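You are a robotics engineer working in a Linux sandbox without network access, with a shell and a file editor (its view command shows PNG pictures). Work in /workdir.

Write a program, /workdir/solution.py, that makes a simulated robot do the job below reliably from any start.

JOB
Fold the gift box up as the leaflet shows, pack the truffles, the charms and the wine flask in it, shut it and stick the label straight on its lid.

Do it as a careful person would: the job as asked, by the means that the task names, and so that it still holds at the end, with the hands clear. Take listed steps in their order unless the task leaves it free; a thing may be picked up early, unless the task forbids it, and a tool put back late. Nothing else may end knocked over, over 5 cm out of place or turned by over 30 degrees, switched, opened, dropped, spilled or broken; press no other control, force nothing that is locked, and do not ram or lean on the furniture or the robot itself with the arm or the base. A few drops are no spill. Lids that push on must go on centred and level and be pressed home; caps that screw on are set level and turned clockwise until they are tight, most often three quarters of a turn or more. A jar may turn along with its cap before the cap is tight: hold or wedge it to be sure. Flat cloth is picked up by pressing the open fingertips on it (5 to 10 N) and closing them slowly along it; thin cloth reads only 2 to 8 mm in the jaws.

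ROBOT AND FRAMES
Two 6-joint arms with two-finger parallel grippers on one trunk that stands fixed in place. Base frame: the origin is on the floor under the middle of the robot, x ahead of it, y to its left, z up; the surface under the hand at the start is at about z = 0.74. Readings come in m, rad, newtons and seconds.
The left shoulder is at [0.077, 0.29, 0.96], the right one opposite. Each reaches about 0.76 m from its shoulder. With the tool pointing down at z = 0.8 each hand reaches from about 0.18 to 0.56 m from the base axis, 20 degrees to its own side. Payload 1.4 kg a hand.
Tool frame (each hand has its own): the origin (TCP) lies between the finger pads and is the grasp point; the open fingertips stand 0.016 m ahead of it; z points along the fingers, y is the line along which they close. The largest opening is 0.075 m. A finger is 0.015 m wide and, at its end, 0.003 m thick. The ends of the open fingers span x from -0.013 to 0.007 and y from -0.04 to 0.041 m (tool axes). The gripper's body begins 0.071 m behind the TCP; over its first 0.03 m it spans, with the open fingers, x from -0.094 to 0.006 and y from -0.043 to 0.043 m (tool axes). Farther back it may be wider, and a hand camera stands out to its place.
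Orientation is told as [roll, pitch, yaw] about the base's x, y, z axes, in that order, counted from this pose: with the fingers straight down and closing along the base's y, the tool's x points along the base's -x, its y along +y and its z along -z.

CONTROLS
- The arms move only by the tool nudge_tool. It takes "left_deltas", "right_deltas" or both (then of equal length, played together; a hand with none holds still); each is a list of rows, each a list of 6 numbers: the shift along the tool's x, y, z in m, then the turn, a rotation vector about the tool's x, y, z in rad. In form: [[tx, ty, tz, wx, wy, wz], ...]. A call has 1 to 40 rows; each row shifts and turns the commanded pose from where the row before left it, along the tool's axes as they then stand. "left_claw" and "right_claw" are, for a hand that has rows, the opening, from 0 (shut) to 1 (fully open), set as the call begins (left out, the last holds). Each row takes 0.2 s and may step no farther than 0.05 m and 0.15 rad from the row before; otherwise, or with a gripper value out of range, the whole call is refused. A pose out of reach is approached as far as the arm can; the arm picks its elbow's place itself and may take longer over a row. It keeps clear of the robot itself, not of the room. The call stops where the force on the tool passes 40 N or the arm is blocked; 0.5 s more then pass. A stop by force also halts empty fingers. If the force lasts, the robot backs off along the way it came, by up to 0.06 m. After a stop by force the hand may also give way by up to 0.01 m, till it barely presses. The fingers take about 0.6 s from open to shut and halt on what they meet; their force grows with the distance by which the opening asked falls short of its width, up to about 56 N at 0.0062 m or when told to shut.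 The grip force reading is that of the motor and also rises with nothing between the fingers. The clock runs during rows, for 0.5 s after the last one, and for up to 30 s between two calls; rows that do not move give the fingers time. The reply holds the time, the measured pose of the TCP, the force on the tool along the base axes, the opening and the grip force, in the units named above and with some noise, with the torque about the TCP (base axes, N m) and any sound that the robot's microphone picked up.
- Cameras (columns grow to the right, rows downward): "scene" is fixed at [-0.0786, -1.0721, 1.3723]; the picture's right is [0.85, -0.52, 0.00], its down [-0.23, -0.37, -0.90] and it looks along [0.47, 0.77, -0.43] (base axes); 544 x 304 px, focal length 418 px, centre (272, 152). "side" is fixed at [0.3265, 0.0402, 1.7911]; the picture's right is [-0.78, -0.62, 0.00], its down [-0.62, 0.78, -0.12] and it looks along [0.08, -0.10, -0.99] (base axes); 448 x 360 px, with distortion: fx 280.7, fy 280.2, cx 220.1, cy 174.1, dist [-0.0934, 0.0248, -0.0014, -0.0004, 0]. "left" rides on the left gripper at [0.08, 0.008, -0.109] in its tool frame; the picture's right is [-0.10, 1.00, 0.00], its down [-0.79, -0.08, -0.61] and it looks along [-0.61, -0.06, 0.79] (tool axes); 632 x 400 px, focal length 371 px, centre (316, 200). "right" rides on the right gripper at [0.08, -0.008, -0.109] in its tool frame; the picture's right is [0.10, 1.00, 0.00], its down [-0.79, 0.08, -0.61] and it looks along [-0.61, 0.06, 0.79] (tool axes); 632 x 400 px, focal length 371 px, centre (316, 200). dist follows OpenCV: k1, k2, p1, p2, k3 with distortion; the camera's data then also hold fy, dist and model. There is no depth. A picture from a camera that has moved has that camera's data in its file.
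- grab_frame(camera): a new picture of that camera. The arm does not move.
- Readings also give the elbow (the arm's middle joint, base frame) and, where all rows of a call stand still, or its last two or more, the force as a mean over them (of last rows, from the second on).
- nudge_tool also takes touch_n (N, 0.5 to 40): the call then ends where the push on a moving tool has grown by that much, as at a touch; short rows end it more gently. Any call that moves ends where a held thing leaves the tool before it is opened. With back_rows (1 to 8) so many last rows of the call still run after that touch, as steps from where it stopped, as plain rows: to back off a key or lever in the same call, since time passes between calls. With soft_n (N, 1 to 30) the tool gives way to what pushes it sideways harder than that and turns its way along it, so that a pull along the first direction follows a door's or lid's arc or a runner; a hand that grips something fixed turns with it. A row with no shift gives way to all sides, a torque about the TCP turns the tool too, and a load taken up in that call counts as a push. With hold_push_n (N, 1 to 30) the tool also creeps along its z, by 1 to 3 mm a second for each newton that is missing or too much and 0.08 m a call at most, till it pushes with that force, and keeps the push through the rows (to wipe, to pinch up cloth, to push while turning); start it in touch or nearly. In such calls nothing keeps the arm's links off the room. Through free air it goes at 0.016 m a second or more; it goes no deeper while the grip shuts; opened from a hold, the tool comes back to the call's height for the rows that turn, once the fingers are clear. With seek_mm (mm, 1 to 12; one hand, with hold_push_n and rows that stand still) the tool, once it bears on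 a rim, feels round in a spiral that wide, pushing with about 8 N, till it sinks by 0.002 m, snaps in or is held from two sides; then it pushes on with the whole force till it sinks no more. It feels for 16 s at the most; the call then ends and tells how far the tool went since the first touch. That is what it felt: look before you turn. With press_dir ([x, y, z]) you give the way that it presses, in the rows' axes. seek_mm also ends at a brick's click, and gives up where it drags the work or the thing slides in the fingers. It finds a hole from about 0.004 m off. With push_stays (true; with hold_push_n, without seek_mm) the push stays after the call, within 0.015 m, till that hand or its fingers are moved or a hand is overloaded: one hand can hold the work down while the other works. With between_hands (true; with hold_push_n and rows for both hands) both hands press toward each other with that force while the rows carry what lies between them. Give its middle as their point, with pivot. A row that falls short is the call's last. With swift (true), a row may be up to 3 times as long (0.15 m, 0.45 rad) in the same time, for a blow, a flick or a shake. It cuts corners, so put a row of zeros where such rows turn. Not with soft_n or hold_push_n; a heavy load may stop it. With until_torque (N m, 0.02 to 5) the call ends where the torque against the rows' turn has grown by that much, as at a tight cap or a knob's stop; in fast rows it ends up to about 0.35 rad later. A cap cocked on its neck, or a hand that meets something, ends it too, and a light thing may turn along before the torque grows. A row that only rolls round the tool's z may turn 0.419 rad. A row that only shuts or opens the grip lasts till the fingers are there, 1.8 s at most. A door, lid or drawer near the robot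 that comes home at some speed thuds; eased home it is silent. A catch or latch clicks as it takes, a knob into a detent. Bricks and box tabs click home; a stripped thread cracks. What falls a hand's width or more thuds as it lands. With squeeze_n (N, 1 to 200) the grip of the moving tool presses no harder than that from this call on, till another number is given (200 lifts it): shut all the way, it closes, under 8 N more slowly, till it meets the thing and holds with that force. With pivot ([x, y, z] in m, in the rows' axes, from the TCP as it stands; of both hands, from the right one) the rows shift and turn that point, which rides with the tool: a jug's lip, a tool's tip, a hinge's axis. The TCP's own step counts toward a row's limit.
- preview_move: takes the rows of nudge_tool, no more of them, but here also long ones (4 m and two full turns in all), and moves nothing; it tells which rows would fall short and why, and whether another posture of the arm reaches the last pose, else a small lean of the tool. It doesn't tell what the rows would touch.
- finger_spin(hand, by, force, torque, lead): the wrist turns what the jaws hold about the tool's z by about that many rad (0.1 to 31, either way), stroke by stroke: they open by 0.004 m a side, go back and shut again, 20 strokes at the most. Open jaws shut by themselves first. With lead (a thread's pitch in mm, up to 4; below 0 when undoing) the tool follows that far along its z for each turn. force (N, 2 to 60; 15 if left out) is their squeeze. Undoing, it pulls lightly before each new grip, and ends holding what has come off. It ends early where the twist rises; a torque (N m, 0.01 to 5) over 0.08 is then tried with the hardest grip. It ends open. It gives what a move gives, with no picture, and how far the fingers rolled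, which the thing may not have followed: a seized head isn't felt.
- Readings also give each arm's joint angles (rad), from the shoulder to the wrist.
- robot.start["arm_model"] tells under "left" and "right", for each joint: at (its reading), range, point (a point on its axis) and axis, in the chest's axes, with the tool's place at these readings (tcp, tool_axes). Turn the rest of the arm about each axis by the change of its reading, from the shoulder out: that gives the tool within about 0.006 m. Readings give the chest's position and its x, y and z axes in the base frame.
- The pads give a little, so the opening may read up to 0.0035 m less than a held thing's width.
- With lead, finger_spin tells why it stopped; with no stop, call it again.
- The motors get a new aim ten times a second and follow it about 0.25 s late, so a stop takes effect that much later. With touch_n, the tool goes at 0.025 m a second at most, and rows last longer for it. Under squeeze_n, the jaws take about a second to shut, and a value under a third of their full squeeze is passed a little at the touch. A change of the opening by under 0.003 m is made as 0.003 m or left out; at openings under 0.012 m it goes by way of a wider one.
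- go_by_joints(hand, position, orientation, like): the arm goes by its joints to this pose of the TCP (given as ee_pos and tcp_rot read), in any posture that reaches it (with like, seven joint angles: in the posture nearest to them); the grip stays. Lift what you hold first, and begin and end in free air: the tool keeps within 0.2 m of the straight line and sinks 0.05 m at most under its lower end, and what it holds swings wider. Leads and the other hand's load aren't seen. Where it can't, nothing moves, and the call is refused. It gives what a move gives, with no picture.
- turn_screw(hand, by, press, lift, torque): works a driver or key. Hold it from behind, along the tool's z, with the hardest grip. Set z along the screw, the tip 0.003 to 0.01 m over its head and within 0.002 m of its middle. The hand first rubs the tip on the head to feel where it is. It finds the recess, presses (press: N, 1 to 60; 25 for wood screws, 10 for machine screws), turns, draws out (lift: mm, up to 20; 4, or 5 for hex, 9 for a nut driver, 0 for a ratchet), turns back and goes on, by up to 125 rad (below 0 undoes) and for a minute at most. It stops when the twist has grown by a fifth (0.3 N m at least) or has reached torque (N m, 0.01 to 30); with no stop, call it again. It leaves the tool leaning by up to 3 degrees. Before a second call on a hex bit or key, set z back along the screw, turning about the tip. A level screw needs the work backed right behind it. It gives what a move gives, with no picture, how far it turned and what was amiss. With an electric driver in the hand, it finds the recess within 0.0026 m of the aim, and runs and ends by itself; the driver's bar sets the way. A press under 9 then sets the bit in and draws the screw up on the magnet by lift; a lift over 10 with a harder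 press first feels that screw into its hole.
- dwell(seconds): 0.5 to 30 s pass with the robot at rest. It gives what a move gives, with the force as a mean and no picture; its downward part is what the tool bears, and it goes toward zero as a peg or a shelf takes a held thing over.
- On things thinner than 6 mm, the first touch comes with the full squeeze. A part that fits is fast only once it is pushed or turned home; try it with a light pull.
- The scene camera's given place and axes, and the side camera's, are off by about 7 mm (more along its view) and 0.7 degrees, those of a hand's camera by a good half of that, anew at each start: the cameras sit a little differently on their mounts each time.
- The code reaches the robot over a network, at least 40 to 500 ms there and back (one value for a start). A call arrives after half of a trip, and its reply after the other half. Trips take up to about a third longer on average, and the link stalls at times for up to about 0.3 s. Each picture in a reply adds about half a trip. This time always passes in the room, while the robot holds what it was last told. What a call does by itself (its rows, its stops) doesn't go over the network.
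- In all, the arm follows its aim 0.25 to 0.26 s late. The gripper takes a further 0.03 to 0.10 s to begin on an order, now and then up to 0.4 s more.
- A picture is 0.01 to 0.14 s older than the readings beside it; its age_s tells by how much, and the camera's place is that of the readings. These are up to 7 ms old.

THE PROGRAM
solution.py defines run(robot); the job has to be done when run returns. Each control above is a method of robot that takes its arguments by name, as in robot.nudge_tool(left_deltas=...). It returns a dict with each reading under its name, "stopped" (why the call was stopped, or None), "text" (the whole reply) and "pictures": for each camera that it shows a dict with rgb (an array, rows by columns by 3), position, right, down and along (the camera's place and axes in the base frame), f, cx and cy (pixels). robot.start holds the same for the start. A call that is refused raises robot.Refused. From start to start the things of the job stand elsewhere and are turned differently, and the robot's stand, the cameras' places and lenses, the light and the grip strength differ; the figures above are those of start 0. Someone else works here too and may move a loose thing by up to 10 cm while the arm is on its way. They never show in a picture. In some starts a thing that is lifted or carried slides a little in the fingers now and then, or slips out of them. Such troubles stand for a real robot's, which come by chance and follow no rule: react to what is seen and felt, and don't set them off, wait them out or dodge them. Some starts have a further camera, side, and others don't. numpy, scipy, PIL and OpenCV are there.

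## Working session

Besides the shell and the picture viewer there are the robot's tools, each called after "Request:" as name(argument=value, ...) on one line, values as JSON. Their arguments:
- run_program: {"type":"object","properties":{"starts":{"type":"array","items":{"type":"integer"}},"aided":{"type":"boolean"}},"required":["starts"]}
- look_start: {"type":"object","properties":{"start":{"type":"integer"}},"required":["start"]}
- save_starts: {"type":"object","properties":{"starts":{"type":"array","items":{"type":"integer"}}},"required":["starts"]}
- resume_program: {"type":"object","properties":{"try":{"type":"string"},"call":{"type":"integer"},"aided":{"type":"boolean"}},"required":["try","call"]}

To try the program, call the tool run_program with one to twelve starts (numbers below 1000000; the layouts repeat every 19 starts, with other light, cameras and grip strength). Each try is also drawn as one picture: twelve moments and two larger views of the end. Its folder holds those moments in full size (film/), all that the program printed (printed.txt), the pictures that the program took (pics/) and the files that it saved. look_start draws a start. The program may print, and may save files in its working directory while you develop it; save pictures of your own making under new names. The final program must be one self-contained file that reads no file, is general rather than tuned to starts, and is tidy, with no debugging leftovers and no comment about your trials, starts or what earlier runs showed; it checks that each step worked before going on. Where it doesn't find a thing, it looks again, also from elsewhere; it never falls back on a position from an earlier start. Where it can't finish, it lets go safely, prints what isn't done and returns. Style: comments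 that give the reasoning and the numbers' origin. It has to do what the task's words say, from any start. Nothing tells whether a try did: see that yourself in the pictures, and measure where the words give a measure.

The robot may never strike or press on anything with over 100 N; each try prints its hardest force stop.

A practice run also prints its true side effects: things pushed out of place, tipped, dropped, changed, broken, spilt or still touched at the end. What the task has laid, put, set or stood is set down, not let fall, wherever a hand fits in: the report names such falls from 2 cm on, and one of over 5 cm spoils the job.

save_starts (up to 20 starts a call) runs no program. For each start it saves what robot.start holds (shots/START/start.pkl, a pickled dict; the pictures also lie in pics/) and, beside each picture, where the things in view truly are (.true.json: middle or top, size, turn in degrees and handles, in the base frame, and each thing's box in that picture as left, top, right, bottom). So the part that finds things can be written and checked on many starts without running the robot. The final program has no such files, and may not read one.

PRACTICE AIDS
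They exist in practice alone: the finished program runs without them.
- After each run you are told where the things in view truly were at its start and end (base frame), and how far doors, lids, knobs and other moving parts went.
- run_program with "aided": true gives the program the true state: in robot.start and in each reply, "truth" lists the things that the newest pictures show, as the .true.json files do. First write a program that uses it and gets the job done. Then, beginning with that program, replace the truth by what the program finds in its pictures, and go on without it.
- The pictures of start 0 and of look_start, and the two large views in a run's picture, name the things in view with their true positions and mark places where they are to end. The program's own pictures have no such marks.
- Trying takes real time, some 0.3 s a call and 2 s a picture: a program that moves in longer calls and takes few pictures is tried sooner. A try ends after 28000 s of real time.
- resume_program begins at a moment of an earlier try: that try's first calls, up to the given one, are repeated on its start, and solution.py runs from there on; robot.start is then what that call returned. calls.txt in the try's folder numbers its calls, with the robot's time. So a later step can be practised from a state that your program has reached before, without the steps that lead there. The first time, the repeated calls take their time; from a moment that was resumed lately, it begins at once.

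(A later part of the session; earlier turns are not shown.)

```bash
cd /workdir; ls; wc -l src/*.py; ls -d runs/* 2>/dev/null | tail; cat tools/l.sh tools/mk.sh
```

```text
__pycache__
dev
old
pics
runs
shots
solution.py
src
start0
tools
v
   192 src/a_geom.py
   221 src/b_arm.py
   390 src/c_vision.py
   313 src/d_worker.py
   495 src/e_fold.py
   395 src/f_pack.py
    12 src/g_run.py
   126 src/x_dev.py
  2144 total
runs/105_start74
runs/106_start74
runs/107_start68
runs/108_start68
runs/109_start66
runs/109_start78
runs/109_start80
runs/109_start81
runs/109_start82
runs/109_start93
#!/bin/sh
# l.sh [width] [run]
cd /workdir; d=$(ls -d runs/${2}*|tail -1); echo $d
sed -E 's/ [a-zA-Z]+~-?[0-9]+//g; s/ [lr](fe|be|o|t|i)=(8[6-9]|9[0-4])\b//g; s/\[ +/[/g; s/  +/ /g; s/ t0\)/)/; s/; the commanded pose.*//' $d/dbg.txt | cut -c1-${1:-170}; grep -A30 Traceback $d/printed.txt | tail -5
#!/bin/sh
# mk.sh experiment.py  -> solution.py
cd /workdir; cat src/[a-w]_*.py src/x_dev.py "$@" > solution.py; python3 -m py_compile solution.py
```

```bash
cd /workdir; cat src/f_pack.py
```

```text
# ---------------------------------------------------------------- packing, shutting, labelling

LID_TOP = 71.5
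LABEL_PLACE = pose(None, (-3, -18, LID_TOP))     # on the leaflet it lies right of the lid's middle
LABEL_ON_FEEDER = pose(None, (-43, 0, 75))      # it overhangs toward the robot
# The way from the tray into the box leads round the lid's wing, and high over the wall.
PACK_ROUTE = [Way(attitude(-90), p, step=30)
              for p in ((10, 215, 130), (-25, 165, 130), (-15, 60, 130), (-3, 0, 130))]


def on_tuck(lid, tuck):
    """The motions of the tuck flap and of the lid, from their flat places."""
    poses = panel_poses({"back": 89, "lid": lid, "tuck": tuck})
    return poses["tuck"], poses["lid"]


def label_ways(R):
    """The outermost of the waypoints by which the label is peeled off or laid on."""
    return [Way(R, p) for p in ((-66, 0, 40), (-52, 0, 0), (-22, 0, 0), (20, 0, 90))]


class Job(Folder):
    """Packs, shuts and labels the folded box."""

    def __init__(self, robot):
        super().__init__(robot)
        self.goods = make_goods()
        self.label = Thing.block((80, 70), white, (0, 0.2))
        self.stack = 3.0                # height of the floor, or of the goods on it

    # ------------------------------------------------------------ the goods

    def item_grip(self, item):
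        """The frame in which to take one of the goods, either way round, and the grip in it."""
        first = 180 * (abs(yaw_of(item.frame)) > 90)
        for turn, lean in itertools.product((0, 180), (0, 6, 12, 18, 25, -6, -12)):
            # Leaning across the item, the jaws turn it square to them as they shut.
            grip = Way(attitude(-90, -lean * cosd(turn)), (0, 0, 7.5), step=10)
            frame = item.frame @ pose(turn_z(first + turn))
            if self.arm[LEFT].reaches([grip, grip.but((0, 0, 100))], frame):
                return frame, grip
        raise Trouble("it is out of reach")

    def shows(self, view, item, span=24, turn=6):
        """Whether one of the goods is in the view close to its frame, which is then set."""
        for mark in item.marks:
            mark.frame = item.frame
            stands_out = mark.search([view], span, turn, 2, 2)
            on_edge = mark.fit([view], (8, 6), reaches=(6, 4, 3))
            self.sc = stands_out, on_edge, mark.edges(view, 4)[4].sum()
            if stands_out * on_edge > 0.33 and mark.edges(view, 4)[4].sum() > 0.45 * len(mark.rim["body"]):
                item.frame = mark.frame
                return True
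        return False

    def spot_item(self, item, span, turn):
        """Whether the left camera shows one of the goods within `span` of its frame."""
        view, start, beyond = self.glance(LEFT), item.frame, self.tray.frame[1, 3] + 160
        view.hide(self.box.hulls() + [corners((0, 200), (-900, 900), (TABLE_Z, 850)),
                                      corners((0, 900), (beyond, 900), [TABLE_Z])], 5)
        for _ in range(4 if span > 100 else 1):
            item.frame = start
            item.search([view], span, turn, 6, 10, 0.7)
            if self.shows(view, item):
                return True
            view.hide(item.hulls(), 0)      # that was something else of the same colour
        return False

    def find_item(self, item):
        """Finds one of the goods, on the tray or off it, and ends with the open hand over it."""
        tray, yaw = self.tray.frame[:3, 3], (yaw_of(self.tray.frame) + 90) % 180 - 90
        between = (tray + self.box.frame[:3, 3]) / 2
        for centre, turn in ((tray, yaw - 90), (tray - (0, 40, 0), yaw - 80), (between, -90), (tray, -10),
                             (tray + (110, 0, 0), -10)):
            self.aim(LEFT, attitude(turn), centre, 350, 0)
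            item.frame = planar(*centre[:2], 0)
            if not self.spot_item(item, 222, 180):
                continue
            # The second look comes as late as it can, in case someone has moved the thing.
            for height in (95, 50):
                X, Y, _ = apply(inv(self.tray.frame), item.frame[:3, 3])
                item.frame[2, 3] = TABLE_Z - 4.5 * (abs(X) > 135 or abs(Y) > 75)
                frame, grip = self.item_grip(item)
                self.settle(LEFT, grip.but((0, 0.35 * height, height), step=40), frame, OPENING)
                if not self.spot_item(item, 18, 10):
                    break
            else:
                return self.item_grip(item)
        raise Trouble("it isn't found")

    def check_grip(self):
        if not 38 < self.arm[LEFT].width < 56:      # the goods are 46 to 50 mm wide
            raise Trouble("it isn't in the jaws")

    def lies_in_box(self, item, turned, Y):
        self.settle(LEFT, Way(attitude(-90), (-5, 20, 115), step=20), self.box.frame, OPENING)
        item.frame = self.box.frame @ pose(turn_z(turned), (0, Y, self.stack - 5))
        view = self.glance(LEFT)
        return self.shows(view, item) or self.shows(view, item, 36, 30)

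    def put_back(self, route, frame, grip):
        """Takes the hand back along the route, and what it may still hold to where that lay."""
        way = self.arm[LEFT].way
        self.go(LEFT, [way.but((0, 0, max(0, TABLE_Z + 110 - way.p[2])), step=15)], frame=BASE)
        behind = [w for w in route[::-1] if w.p[1] > apply(inv(self.box.frame), way.p)[1]]
        if behind:
            self.go(LEFT, behind)
        if self.arm[LEFT].width > 20:
            lifted, low = grip.but((0, 0, 95), step=25), grip.but((0, 0, 3), step=5)
            self.go(LEFT, [lifted, grip.but((0, 0, 30), step=20), low], frame=frame)
            self.go(LEFT, [low.but(rest=3), lifted], OPENING, frame)
        self.go(LEFT, route[:-3] + route[-3:-2], OPENING, squeeze_n=200)

    def pack_item(self, name, Y):
        """Lays one of the goods on those that are in the box, lengthwise, with its middle at Y."""
        item = self.goods[name]
        self.look(LEFT, {"lid": 3})
        frame, grip = self.find_item(item)
        turned = yaw_of(inv(frame) @ item.frame)
        X, side, _ = apply(inv(self.box.frame), frame[:3, 3])
        route = ([Way(attitude(-90), (X, 215, 120), step=30)] if X > 10 and side < 215 else []) + PACK_ROUTE
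        laid = Way(attitude(-90), (0, Y, self.stack + 2), step=4)
        above = laid.but((-4, 0, 98 - self.stack), step=25)
        self.go(LEFT, [grip.but((0, 0, 28), step=20), grip.but(rest=1)], frame=frame)
        self.go(LEFT, [grip.but(rest=5)], 0, frame, squeeze_n=30)
        try:
            self.check_grip()
            self.go(LEFT, [grip.but((0, 0, 12), step=6), grip.but((0, 0, 95), step=25)], frame=frame)
            self.check_grip()
            self.go(LEFT, route[:-3] + [route[-3].but(rest=3)])
            self.check_grip()
            if self.has_moved([self.view(None)]):
                raise Trouble("the box has been moved")
            self.go(LEFT, [route[-2], above.but(rest=3)])
            if self.arm[LEFT].width > 20:       # else it has slipped out, maybe into the box
                self.go(LEFT, [laid.but((0, 0, 10), step=20), laid.but(force=(0, 0, -3), rest=1)])
                self.go(LEFT, [laid.but(rest=3), above.but((4, 0, 0), step=20)], 57, squeeze_n=200)
        except Trouble:
            self.put_back(route, frame, grip)
            raise
        inside = self.lies_in_box(item, turned, Y)
        self.go(LEFT, route[-2:-4:-1], squeeze_n=200)
        if not inside:
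            raise Trouble("it isn't in the box")
        self.stack += item.heights[1] - 4

    def pack(self):
        def work(job):
            job.let_go(LEFT)
            job.go(LEFT, PACK_ROUTE + [PACK_ROUTE[-1].but((0, 0, -125))])

        # Turned to the left, the upright lid is out of the way of the left wrist. Its wing
        # stands 145 mm out, and over the tray the gripper's body reaches 95 mm toward it.
        self.carry(LEFT, (358, min(0, self.tray.frame[1, 3] - 300), 27), work, 5)
        self.let_go(LEFT)
        self.go(LEFT, [Way(wall_grip(LEFT).R, (-62, 90, 105)), Way(attitude(-90), (-62, 130, 105))])
        # The first lies to the left, as the fingers widen to the right; the others leave room
        # for a finger beside the left wall.
        for name, Y in zip(self.goods, (10, 0, -4)):
            self.attempt("packing the " + name, None, self.pack_item, name, Y, tries=4)

    # ------------------------------------------------------------ the lid

    def fold_wing(self, s):
        """Bends the wing right over: if it rested under 85 degrees, it would land on the wall."""
        wing = "wing", s

        def at(angle, yaw, lean_x, lean_y, push=0.0, gap=4):
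            # The push first swings the lid forward a little.
            p, normal = on_panel(wing, {"back": 89, "lid": 2.7 * push * cosd(angle), wing: angle},
                                 188, 130 * s, gap)
            return Way(attitude(yaw * s, lean_x, lean_y * s), p, force=push * normal, step=9)

        behind = at(0, 10, 0, 45, gap=16)
        self.go(s, [behind.but((-20, 75 * s, 20), step=40), behind.but((0, 45 * s, 12), step=20), behind], 0)
        self.go(s, [at(0, 10, 0, 45, 1), at(30, 25, -7, 43, 3), at(60, 42, -15, 40, 3), at(90, 55, -24, 36, 3),
                    at(120, 60, -32, 34, 3), at(148, 60, -38, 34, 3), at(152, 60, -38, 34, 4.2)])
        self.wait(3)
        clear = at(85, 55, -24, 36, gap=14)
        self.go(s, [at(120, 60, -32, 34), clear, clear.but((-20, 60 * s, 20), step=20)])
        self.check(s, wing, 92, 70, {"lid": 4})

    def fold_tuck(self):
        """Takes the tuck flap from the side and twists it, with the lid drawn back against that."""

        def pinch(lid, tuck, push=0.0):
            T, lid_pose = on_tuck(lid, tuck)
            z, x = np.array([-sind(68), -cosd(68), 0]), np.array([-cosd(68), sind(68), 0])
            return Way(T[:3, :3] @ np.c_[x, np.cross(z, x), z], apply(T, (265, 40, 1.5)),
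                       force=-push * lid_pose[:3, 2], step=14)

        lid, tuck = self.box.angles.get("lid", 0), self.box.angles.get("tuck", 0)
        grip = pinch(lid - 2, tuck + 12)
        self.go(LEFT, [grip.but((-50, 90, -20), 50, step=40), grip.but(back=50), grip], 50)
        self.go(LEFT, [grip.but(rest=3)], 0)
        self.go(LEFT, [pinch(-42 * t, 12 + 82 * t, 4.5) for t in (0.33, 0.67, 1)])
        self.wait(1)
        self.go(LEFT, [pinch(-12, 48)])
        self.go(LEFT, [pinch(-12, 48).but(rest=2), pinch(-16, 48).but(back=52),
                       pinch(-16, 48).but((-50, 100, -30), 52, step=40)], 40)
        self.box.angles["lid"] = -12
        self.check(LEFT, "tuck", 48, 30, {"lid": 6})

    def close_lid(self):
        """One finger keeps the tuck flap in past the front wall, while the other brings the lid down."""

        def near(lid, tuck, width, push=0.0, gap=0.0, tilt=0):
            T = on_tuck(lid, tuck)[0]
            return Way(expm([0, np.radians(tilt), 0]) @ attitude(-90, 0, 22), apply(T, (281.5, 25, -0.5 - gap)),
                       (5.5, -width / 2, 16), push * T[:3, 2], 10)

        def far(lid, tilt, push=0.0, gap=0.0):
            T = on_tuck(lid, 0)[1]
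            return Way(expm([0, np.radians(tilt), 0]) @ attitude(-90, 0, 22), apply(T, (191, 25, -0.5 - gap)),
                       (5.5, 31, 16), (0, 0, -push), 7)

        lid, tuck = self.box.angles["lid"], self.box.angles["tuck"]
        if lid < 55:
            above = near(lid, tuck, 55, gap=30)
            self.go(LEFT, [above.but((-30, 140, 20), step=40), above.but((0, 0, 18), step=40), above,
                           near(lid, tuck, 55, gap=8)], 55)
            self.go(LEFT, [near(max(lid, l), max(tuck, t), 55, push) for l, t, push in
                           ((-9, 55, 1), (-3, 70, 2), (2, 85, 3), (3, 100, 3.5), (3, 112, 3.5))])
            self.box.angles.update(lid=max(lid, 10), tuck=60)       # where they would spring back to
            for turns in ((5, 15, 30, 45), (55, 62, 68)):
                self.go(LEFT, [near(max(lid, l), 116, 47, tilt=min(0, 31 - l))
                               .but(force=(-0.5, 0, -4.5), rest=2 * (l in (5, 45))) for l in turns], 47)
                if self.arm[LEFT].astray(13):
                    raise Trouble("the lid has caught on something")
        else:
            self.go(LEFT, [far(lid, -15, gap=70).but(step=40), far(lid, -15, gap=8)], 62)
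        self.go(LEFT, [far(max(lid, l), tilt, push).but(rest=int(l == 72)) for l, tilt, push in
                       ((70, -15, 4), (72, 0, 5), (78, 3, 5), (84, 3, 6), (89, 3, 7), (91, 3, 10))], 62)
        self.wait(2)
        self.go(LEFT, [far(90, 3, gap=6), far(90, 3, gap=15), far(90, 3, gap=70).but(step=20)])
        self.box.angles.update({"tuck": 90, ("wing", LEFT): 90, ("wing", RIGHT): 90})
        self.check(LEFT, "lid", 90, 85)

    def shut(self):
        def work(job):
            job.look(RIGHT, {"lid": 3})
            job.attempt("folding a wing", RIGHT, job.fold_wing, RIGHT)
            job.take_front(RIGHT, front_grip(RIGHT, 42, 46, 48), 14)
            job.let_go(LEFT)
            job.go(LEFT, [Way(wall_grip(LEFT).R, (-62, 110, 110))])
            job.look(LEFT, {"lid": 3})
            job.attempt("folding a wing", LEFT, job.fold_wing, LEFT)
            job.attempt("folding the tuck flap", LEFT, job.fold_tuck)
            job.let_go(RIGHT)
            job.park(RIGHT)
            job.look(LEFT, {"lid": 4, "tuck": 6})
            job.attempt("shutting the lid", LEFT, job.close_lid)

        def work_and_label(job):        # the shut box can't be gripped to move it again
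            work(job)
            job.go(RIGHT, [way.within(LABEL_PLACE) for way in label_ways(R)])

        self.label.frame = self.feeder.frame @ LABEL_ON_FEEDER
        R = self.label_attitude(0.02)
        self.look(LEFT, {"lid": 3})
        self.go(LEFT, [Way(attitude(-90), (-62, 130, 105)), Way(wall_grip(LEFT).R, (-62, 90, 105))])
        self.take_wall(LEFT, 8)
        self.carry(LEFT, (345, 0, 8), work_and_label, 14)
        work(self)

    # ------------------------------------------------------------ the label

    def find_label(self):
        for k in range(4):
            self.aim(RIGHT, attitude(0), apply(self.feeder.frame, (-20, 0, 75)), 230 + 40 * k)
            view = self.view(RIGHT, screened=False)
            self.feeder.search([view, self.view(None, screened=False)], 110, 24)
            self.feeder.fit([view], (15, 8))
            self.label.frame = self.feeder.frame @ LABEL_ON_FEEDER
            self.label.search([view], 12, 6, 3)
            if self.label.fit([view], (6, 4), reaches=(10, 6, 4, 3, 3)) > 0.6:
                return self.adopt(RIGHT, view)
        raise Trouble("the label isn't found")

    def label_attitude(self, box_weight):
        """The flattest attitude in which the right hand can take the label, and lay it."""
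        best, frames = np.inf, (self.label.frame, self.box.frame @ LABEL_PLACE)
        for pitch, heading, roll in itertools.product((52, 58, 64, 70), (0, 12, -12, 24, -24), (1, -1)):
            z, x = turn_z(heading)[:, 0], -roll * turn_z(heading)[:, 1]
            R = expm([0, np.radians(pitch), 0]) @ np.c_[x, np.cross(z, x), z]
            short = [self.arm[RIGHT].shortfall(label_ways(R), frame, 4, 36) for frame in frames]
            cost = short[0] + box_weight * short[1] + (pitch + abs(heading)) / 20
            if cost < best:
                best, choice = cost, R
                self.lab = np.round(short).tolist(), pitch, heading, roll
        return choice

    def peel_label(self, R):
        """Lifts the overhanging end with the lower finger, shuts on it, and peels the label off."""

        def lower(X, z, width):
            return Way(R, (X, 0, z), (0, -np.sign(R[2, 1]) * width / 2, 16), step=4)

        self.go(RIGHT, [Way(R, (-55, 0, 45), rest=SETTLE)], 36, self.label.frame)
        view = self.view(RIGHT, screened=False)
        if self.label.fit([view], (3, 2), reaches=(14, 10, 6, 4, 3, 3)) < 0.6:
            raise Trouble("the label has been moved")
        self.adopt(RIGHT, view)
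        frame = self.label.frame
        self.go(RIGHT, [Way(R, (-46, 0, 6), step=15), lower(-52, -10, 36).but(step=8), lower(-38, -10, 36),
                        lower(-34, -3, 36), lower(-30, 1, 36), lower(-24, 5, 18).but(rest=1)], frame=frame)
        # Shut on at once, the label would stand on edge between the pads.
        self.go(RIGHT, [lower(-24, 5, 18).but(rest=3), lower(-23, 5, 0).but(rest=1)], 18, frame)
        self.go(RIGHT, [lower(-23, 5, 0).but(rest=4)], 0, frame)
        self.go(RIGHT, [Way(R, (z / 2 - 25, 0, z), step=4) for z in (18, 32, 48, 65, 90)], frame=frame)
        if self.label.fit([self.view(RIGHT, screened=False)], (3, 2), reaches=(6, 4, 3)) > 0.6:
            raise Trouble("it has stayed on the feeder")

    def lay_label(self, R):
        """Sets the far edge down first, and rolls the label on along the path of peeling."""
        lower = (0, -np.sign(R[2, 1]) * 7, 16)
        self.go(RIGHT, [Way(R, (4, -100, 85), step=30).within(LABEL_PLACE)])
        for _ in range(4):
            frame = self.box.frame @ LABEL_PLACE
            self.settle(RIGHT, Way(R, (0, 0, 62), step=20), frame)
            views = [self.view(RIGHT), self.view(None)]
            if not self.has_moved(views):
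                break
            self.match(views, {}, True)
        else:
            raise Trouble("the box isn't seen")
        self.go(RIGHT, [Way(R, (0.53 * z - 26, 0, z), step=4, rest=1) for z in (50, 44, 34, 20, 6)], frame=frame)
        self.go(RIGHT, [Way(R, (-26, 0, 4), lower, step=3, rest=2), Way(R, (-56, 0, 6), lower, step=5),
                        Way(R, (-66, 0, 40), lower, step=12)], 14, frame)

    def press_label(self):
        """Dabs the label down all over; rubbing would drag the light box along."""
        R = attitude(45, -15)
        self.go(RIGHT, [Way(R, (30, 0, 25), lowest(R))], 0, self.label.frame)
        for X, Y in itertools.product((28, 0, -32), (0, -24, 24)):
            above = Way(R, (X, Y, 8), lowest(R), step=14)
            self.go(RIGHT, [above, above.but((0, 0, -8), force=(0, 0, -7), step=4, rest=2), above.but(step=5)],
                    frame=self.label.frame)
        self.go(RIGHT, [Way(R, (-30, -30, 80), lowest(R))], frame=self.label.frame)

    def label_on_lid(self):
        """Finds the label on the lid; gives its pose against the place where it belongs."""
        for distance in (220, 280):
            self.label.frame = self.box.frame @ LABEL_PLACE
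            self.aim(RIGHT, attitude(45), self.label.frame[:3, 3], distance)
            views = [self.view(RIGHT), self.view(None)]
            if self.match(views, {}, distance > 220):
                self.adopt(RIGHT, views[0])
                views[0].doubt = (0.5, 0.1)
                place = self.label.frame = self.box.frame @ LABEL_PLACE
                self.label.search(views[:1], 30, 21, 3, 3)
                if self.label.fit(views[:1], (6, 4), reaches=(10, 6, 4, 3, 3)) > 0.5:
                    return inv(place) @ self.label.frame
        raise Trouble("it isn't seen on the lid")

    def fetch_label(self):
        self.find_label()
        R = self.label_attitude(1)
        self.peel_label(R)
        return R

    def stick_label(self):
        self.park(LEFT)
        self.look(RIGHT)
        self.lay_label(self.attempt("taking the label", None, self.fetch_label))
        self.label_on_lid()
        self.press_label()
        off = self.label_on_lid()
        if abs(yaw_of(off)) > 6 or np.linalg.norm(off[:2, 3]) > 15:
            raise Trouble("it lies %.0f mm and %.0f degrees off" % (np.linalg.norm(off[:2, 3]), yaw_of(off)))

    def prepare(self):
        self.calibrate()
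        self.survey()

    def steps(self):
        return [("finding the things", self.prepare),
                ("raising the front and back walls", self.raise_walls),
                ("folding the ears in", self.fold_left_ears),
                ("folding the left side wall", self.fold_left_side),
                ("folding the right side wall", self.fold_right_side),
                ("packing the goods", self.pack),
                ("shutting the box", self.shut),
                ("sticking the label on", self.stick_label)]

    def stand_back(self):
        """Lets go of the box where it stands, and takes both hands away."""
        for s in NAME:
            try:
                self.withdraw(s)
                self.park(s)
            except (Trouble, self.robot.Refused):
                print("The %s hand could not be taken away." % NAME[s])
```

```bash
cd /workdir; tools/l.sh 150 109_start93 | tail -40; ls runs/109_start93 runs/109_start93/pics | head -80
```

```text
471 c197 roll_wall R | b=87 li=98 lt=82 ri=33 rt=100 box(337 4 y2)
477 c201 pinch_wall R | b=87 li=98 lt=83 ri=81 rt=85 box(337 4 y2)
 !! heard: click, click
492 c206 lock_wall R | b=90 li=98 lt=83 ri=99 rt=81 box(337 3 y1)
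504 c217 seat_wall L | F=90 b=88 ri=99 rt=81 box(337 2 y1)
522 c226 seat_wall R | F=90 b=89 box(338 4 y1)
SAVED s5 call 230 t=524
528 c230 carry L | B=89 F=90 box(361 -35 y26)
 settle off 2.5
 look L v56 q0.98 e(2.2 0.6 y-0.4) li+4 lt-3 ri+4 rt-3 sh [0.2 0.9 -2.7]
 item v60 ffles e(-78.2 -31.4 y0.1)
 moved True v61 0.78 [5.0 -19.0 -3.0]
574 c235 pack_item truffles TROUBLE the box has been moved | F=90 b=89 box(372 -62 y21)
 settle off 3.4
 look L v62 q0.84 e(-0.8 3.3 y1.2) li+4 lt-3 ri+4 rt-3 sh [-3.0 4.3 -0.2]
 settle off 3.7
 settle off 2.9
 settle off 3.3
 item v66 ffles e(-87.9 -6.0 y1.4)
 moved False v67 0.77 [0.0 -1.0 -0.0]
 settle off 3.6
 inbox True v68 [0.62, 0.68, 49.0]
613 c255 pack_item truffles | B=89 F=90 box(375 -62 y23)
 look L v69 q0.95 e(1.7 0.8 y0.4) li+4 lt-3 ri+4 rt-3 sh [-1.8 0.8 -0.6]
 settle off 3.2
 settle off 2.6
652 c275 pack_item charms TROUBLE it isn't found | box(375 -62 y23)
 settle off 3.2
 look L v76 q0.93 e(1.7 0.3 y0.3) li+4 lt-3 ri+4 rt-3 sh [-1.1 0.6 -0.4]
 settle off 3.1
698 c288 pack_item charms TROUBLE it isn't found | box(375 -62 y23)
 settle off 3.4
 look L v83 q0.95 e(1.8 0.2 y0.4) li+4 lt-3 ri+4 rt-3 sh [-1.3 0.4 -0.8]
 settle off 4.0
 settle off 2.8
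743 c301 pack_item charms TROUBLE it isn't found | box(375 -62 y23)
 settle off 2.8
 look L v90 q0.95 e(2.2 -0.1 y0.3) li+4 lt-3 ri+4 rt-3 sh [-0.1 0.7 -0.6]
786 c314 pack_item charms TROUBLE it isn't found | box(375 -62 y23)
STOP packing the goods packing the charms: it isn't found
runs/109_start93:
c101.pkl
c105.pkl
c112.pkl
c119.pkl
c128.pkl
c133.pkl
c150.pkl
c154.pkl
c159.pkl
c169.pkl
c174.pkl
c181.pkl
c188.pkl
c197.pkl
c201.pkl
c206.pkl
c217.pkl
c226.pkl
c230.pkl
c235.pkl
c255.pkl
c275.pkl
c288.pkl
c301.pkl
c314.pkl
c35.pkl
c39.pkl
c58.pkl
c72.pkl
c86.pkl
calls.txt
dbg.txt
film
film.png
pics
printed.txt
s1.pkl
s2.pkl
s3.pkl
s4.pkl
s5.pkl
solution.py
view001.pkl
view002.pkl
view003.pkl
view004.pkl
view005.pkl
view006.pkl
view007.pkl
view008.pkl
view009.pkl
view010.pkl
view011.pkl
view012.pkl
view013.pkl
view014.pkl
view015.pkl
view016.pkl
view017.pkl
view018.pkl
view019.pkl
view020.pkl
view021.pkl
view022.pkl
view023.pkl
view024.pkl
view025.pkl
view026.pkl
view027.pkl
view028.pkl
view029.pkl
view030.pkl
view031.pkl
view032.pkl
view033.pkl
view034.pkl
view035.pkl
view036.pkl
view037.pkl
```

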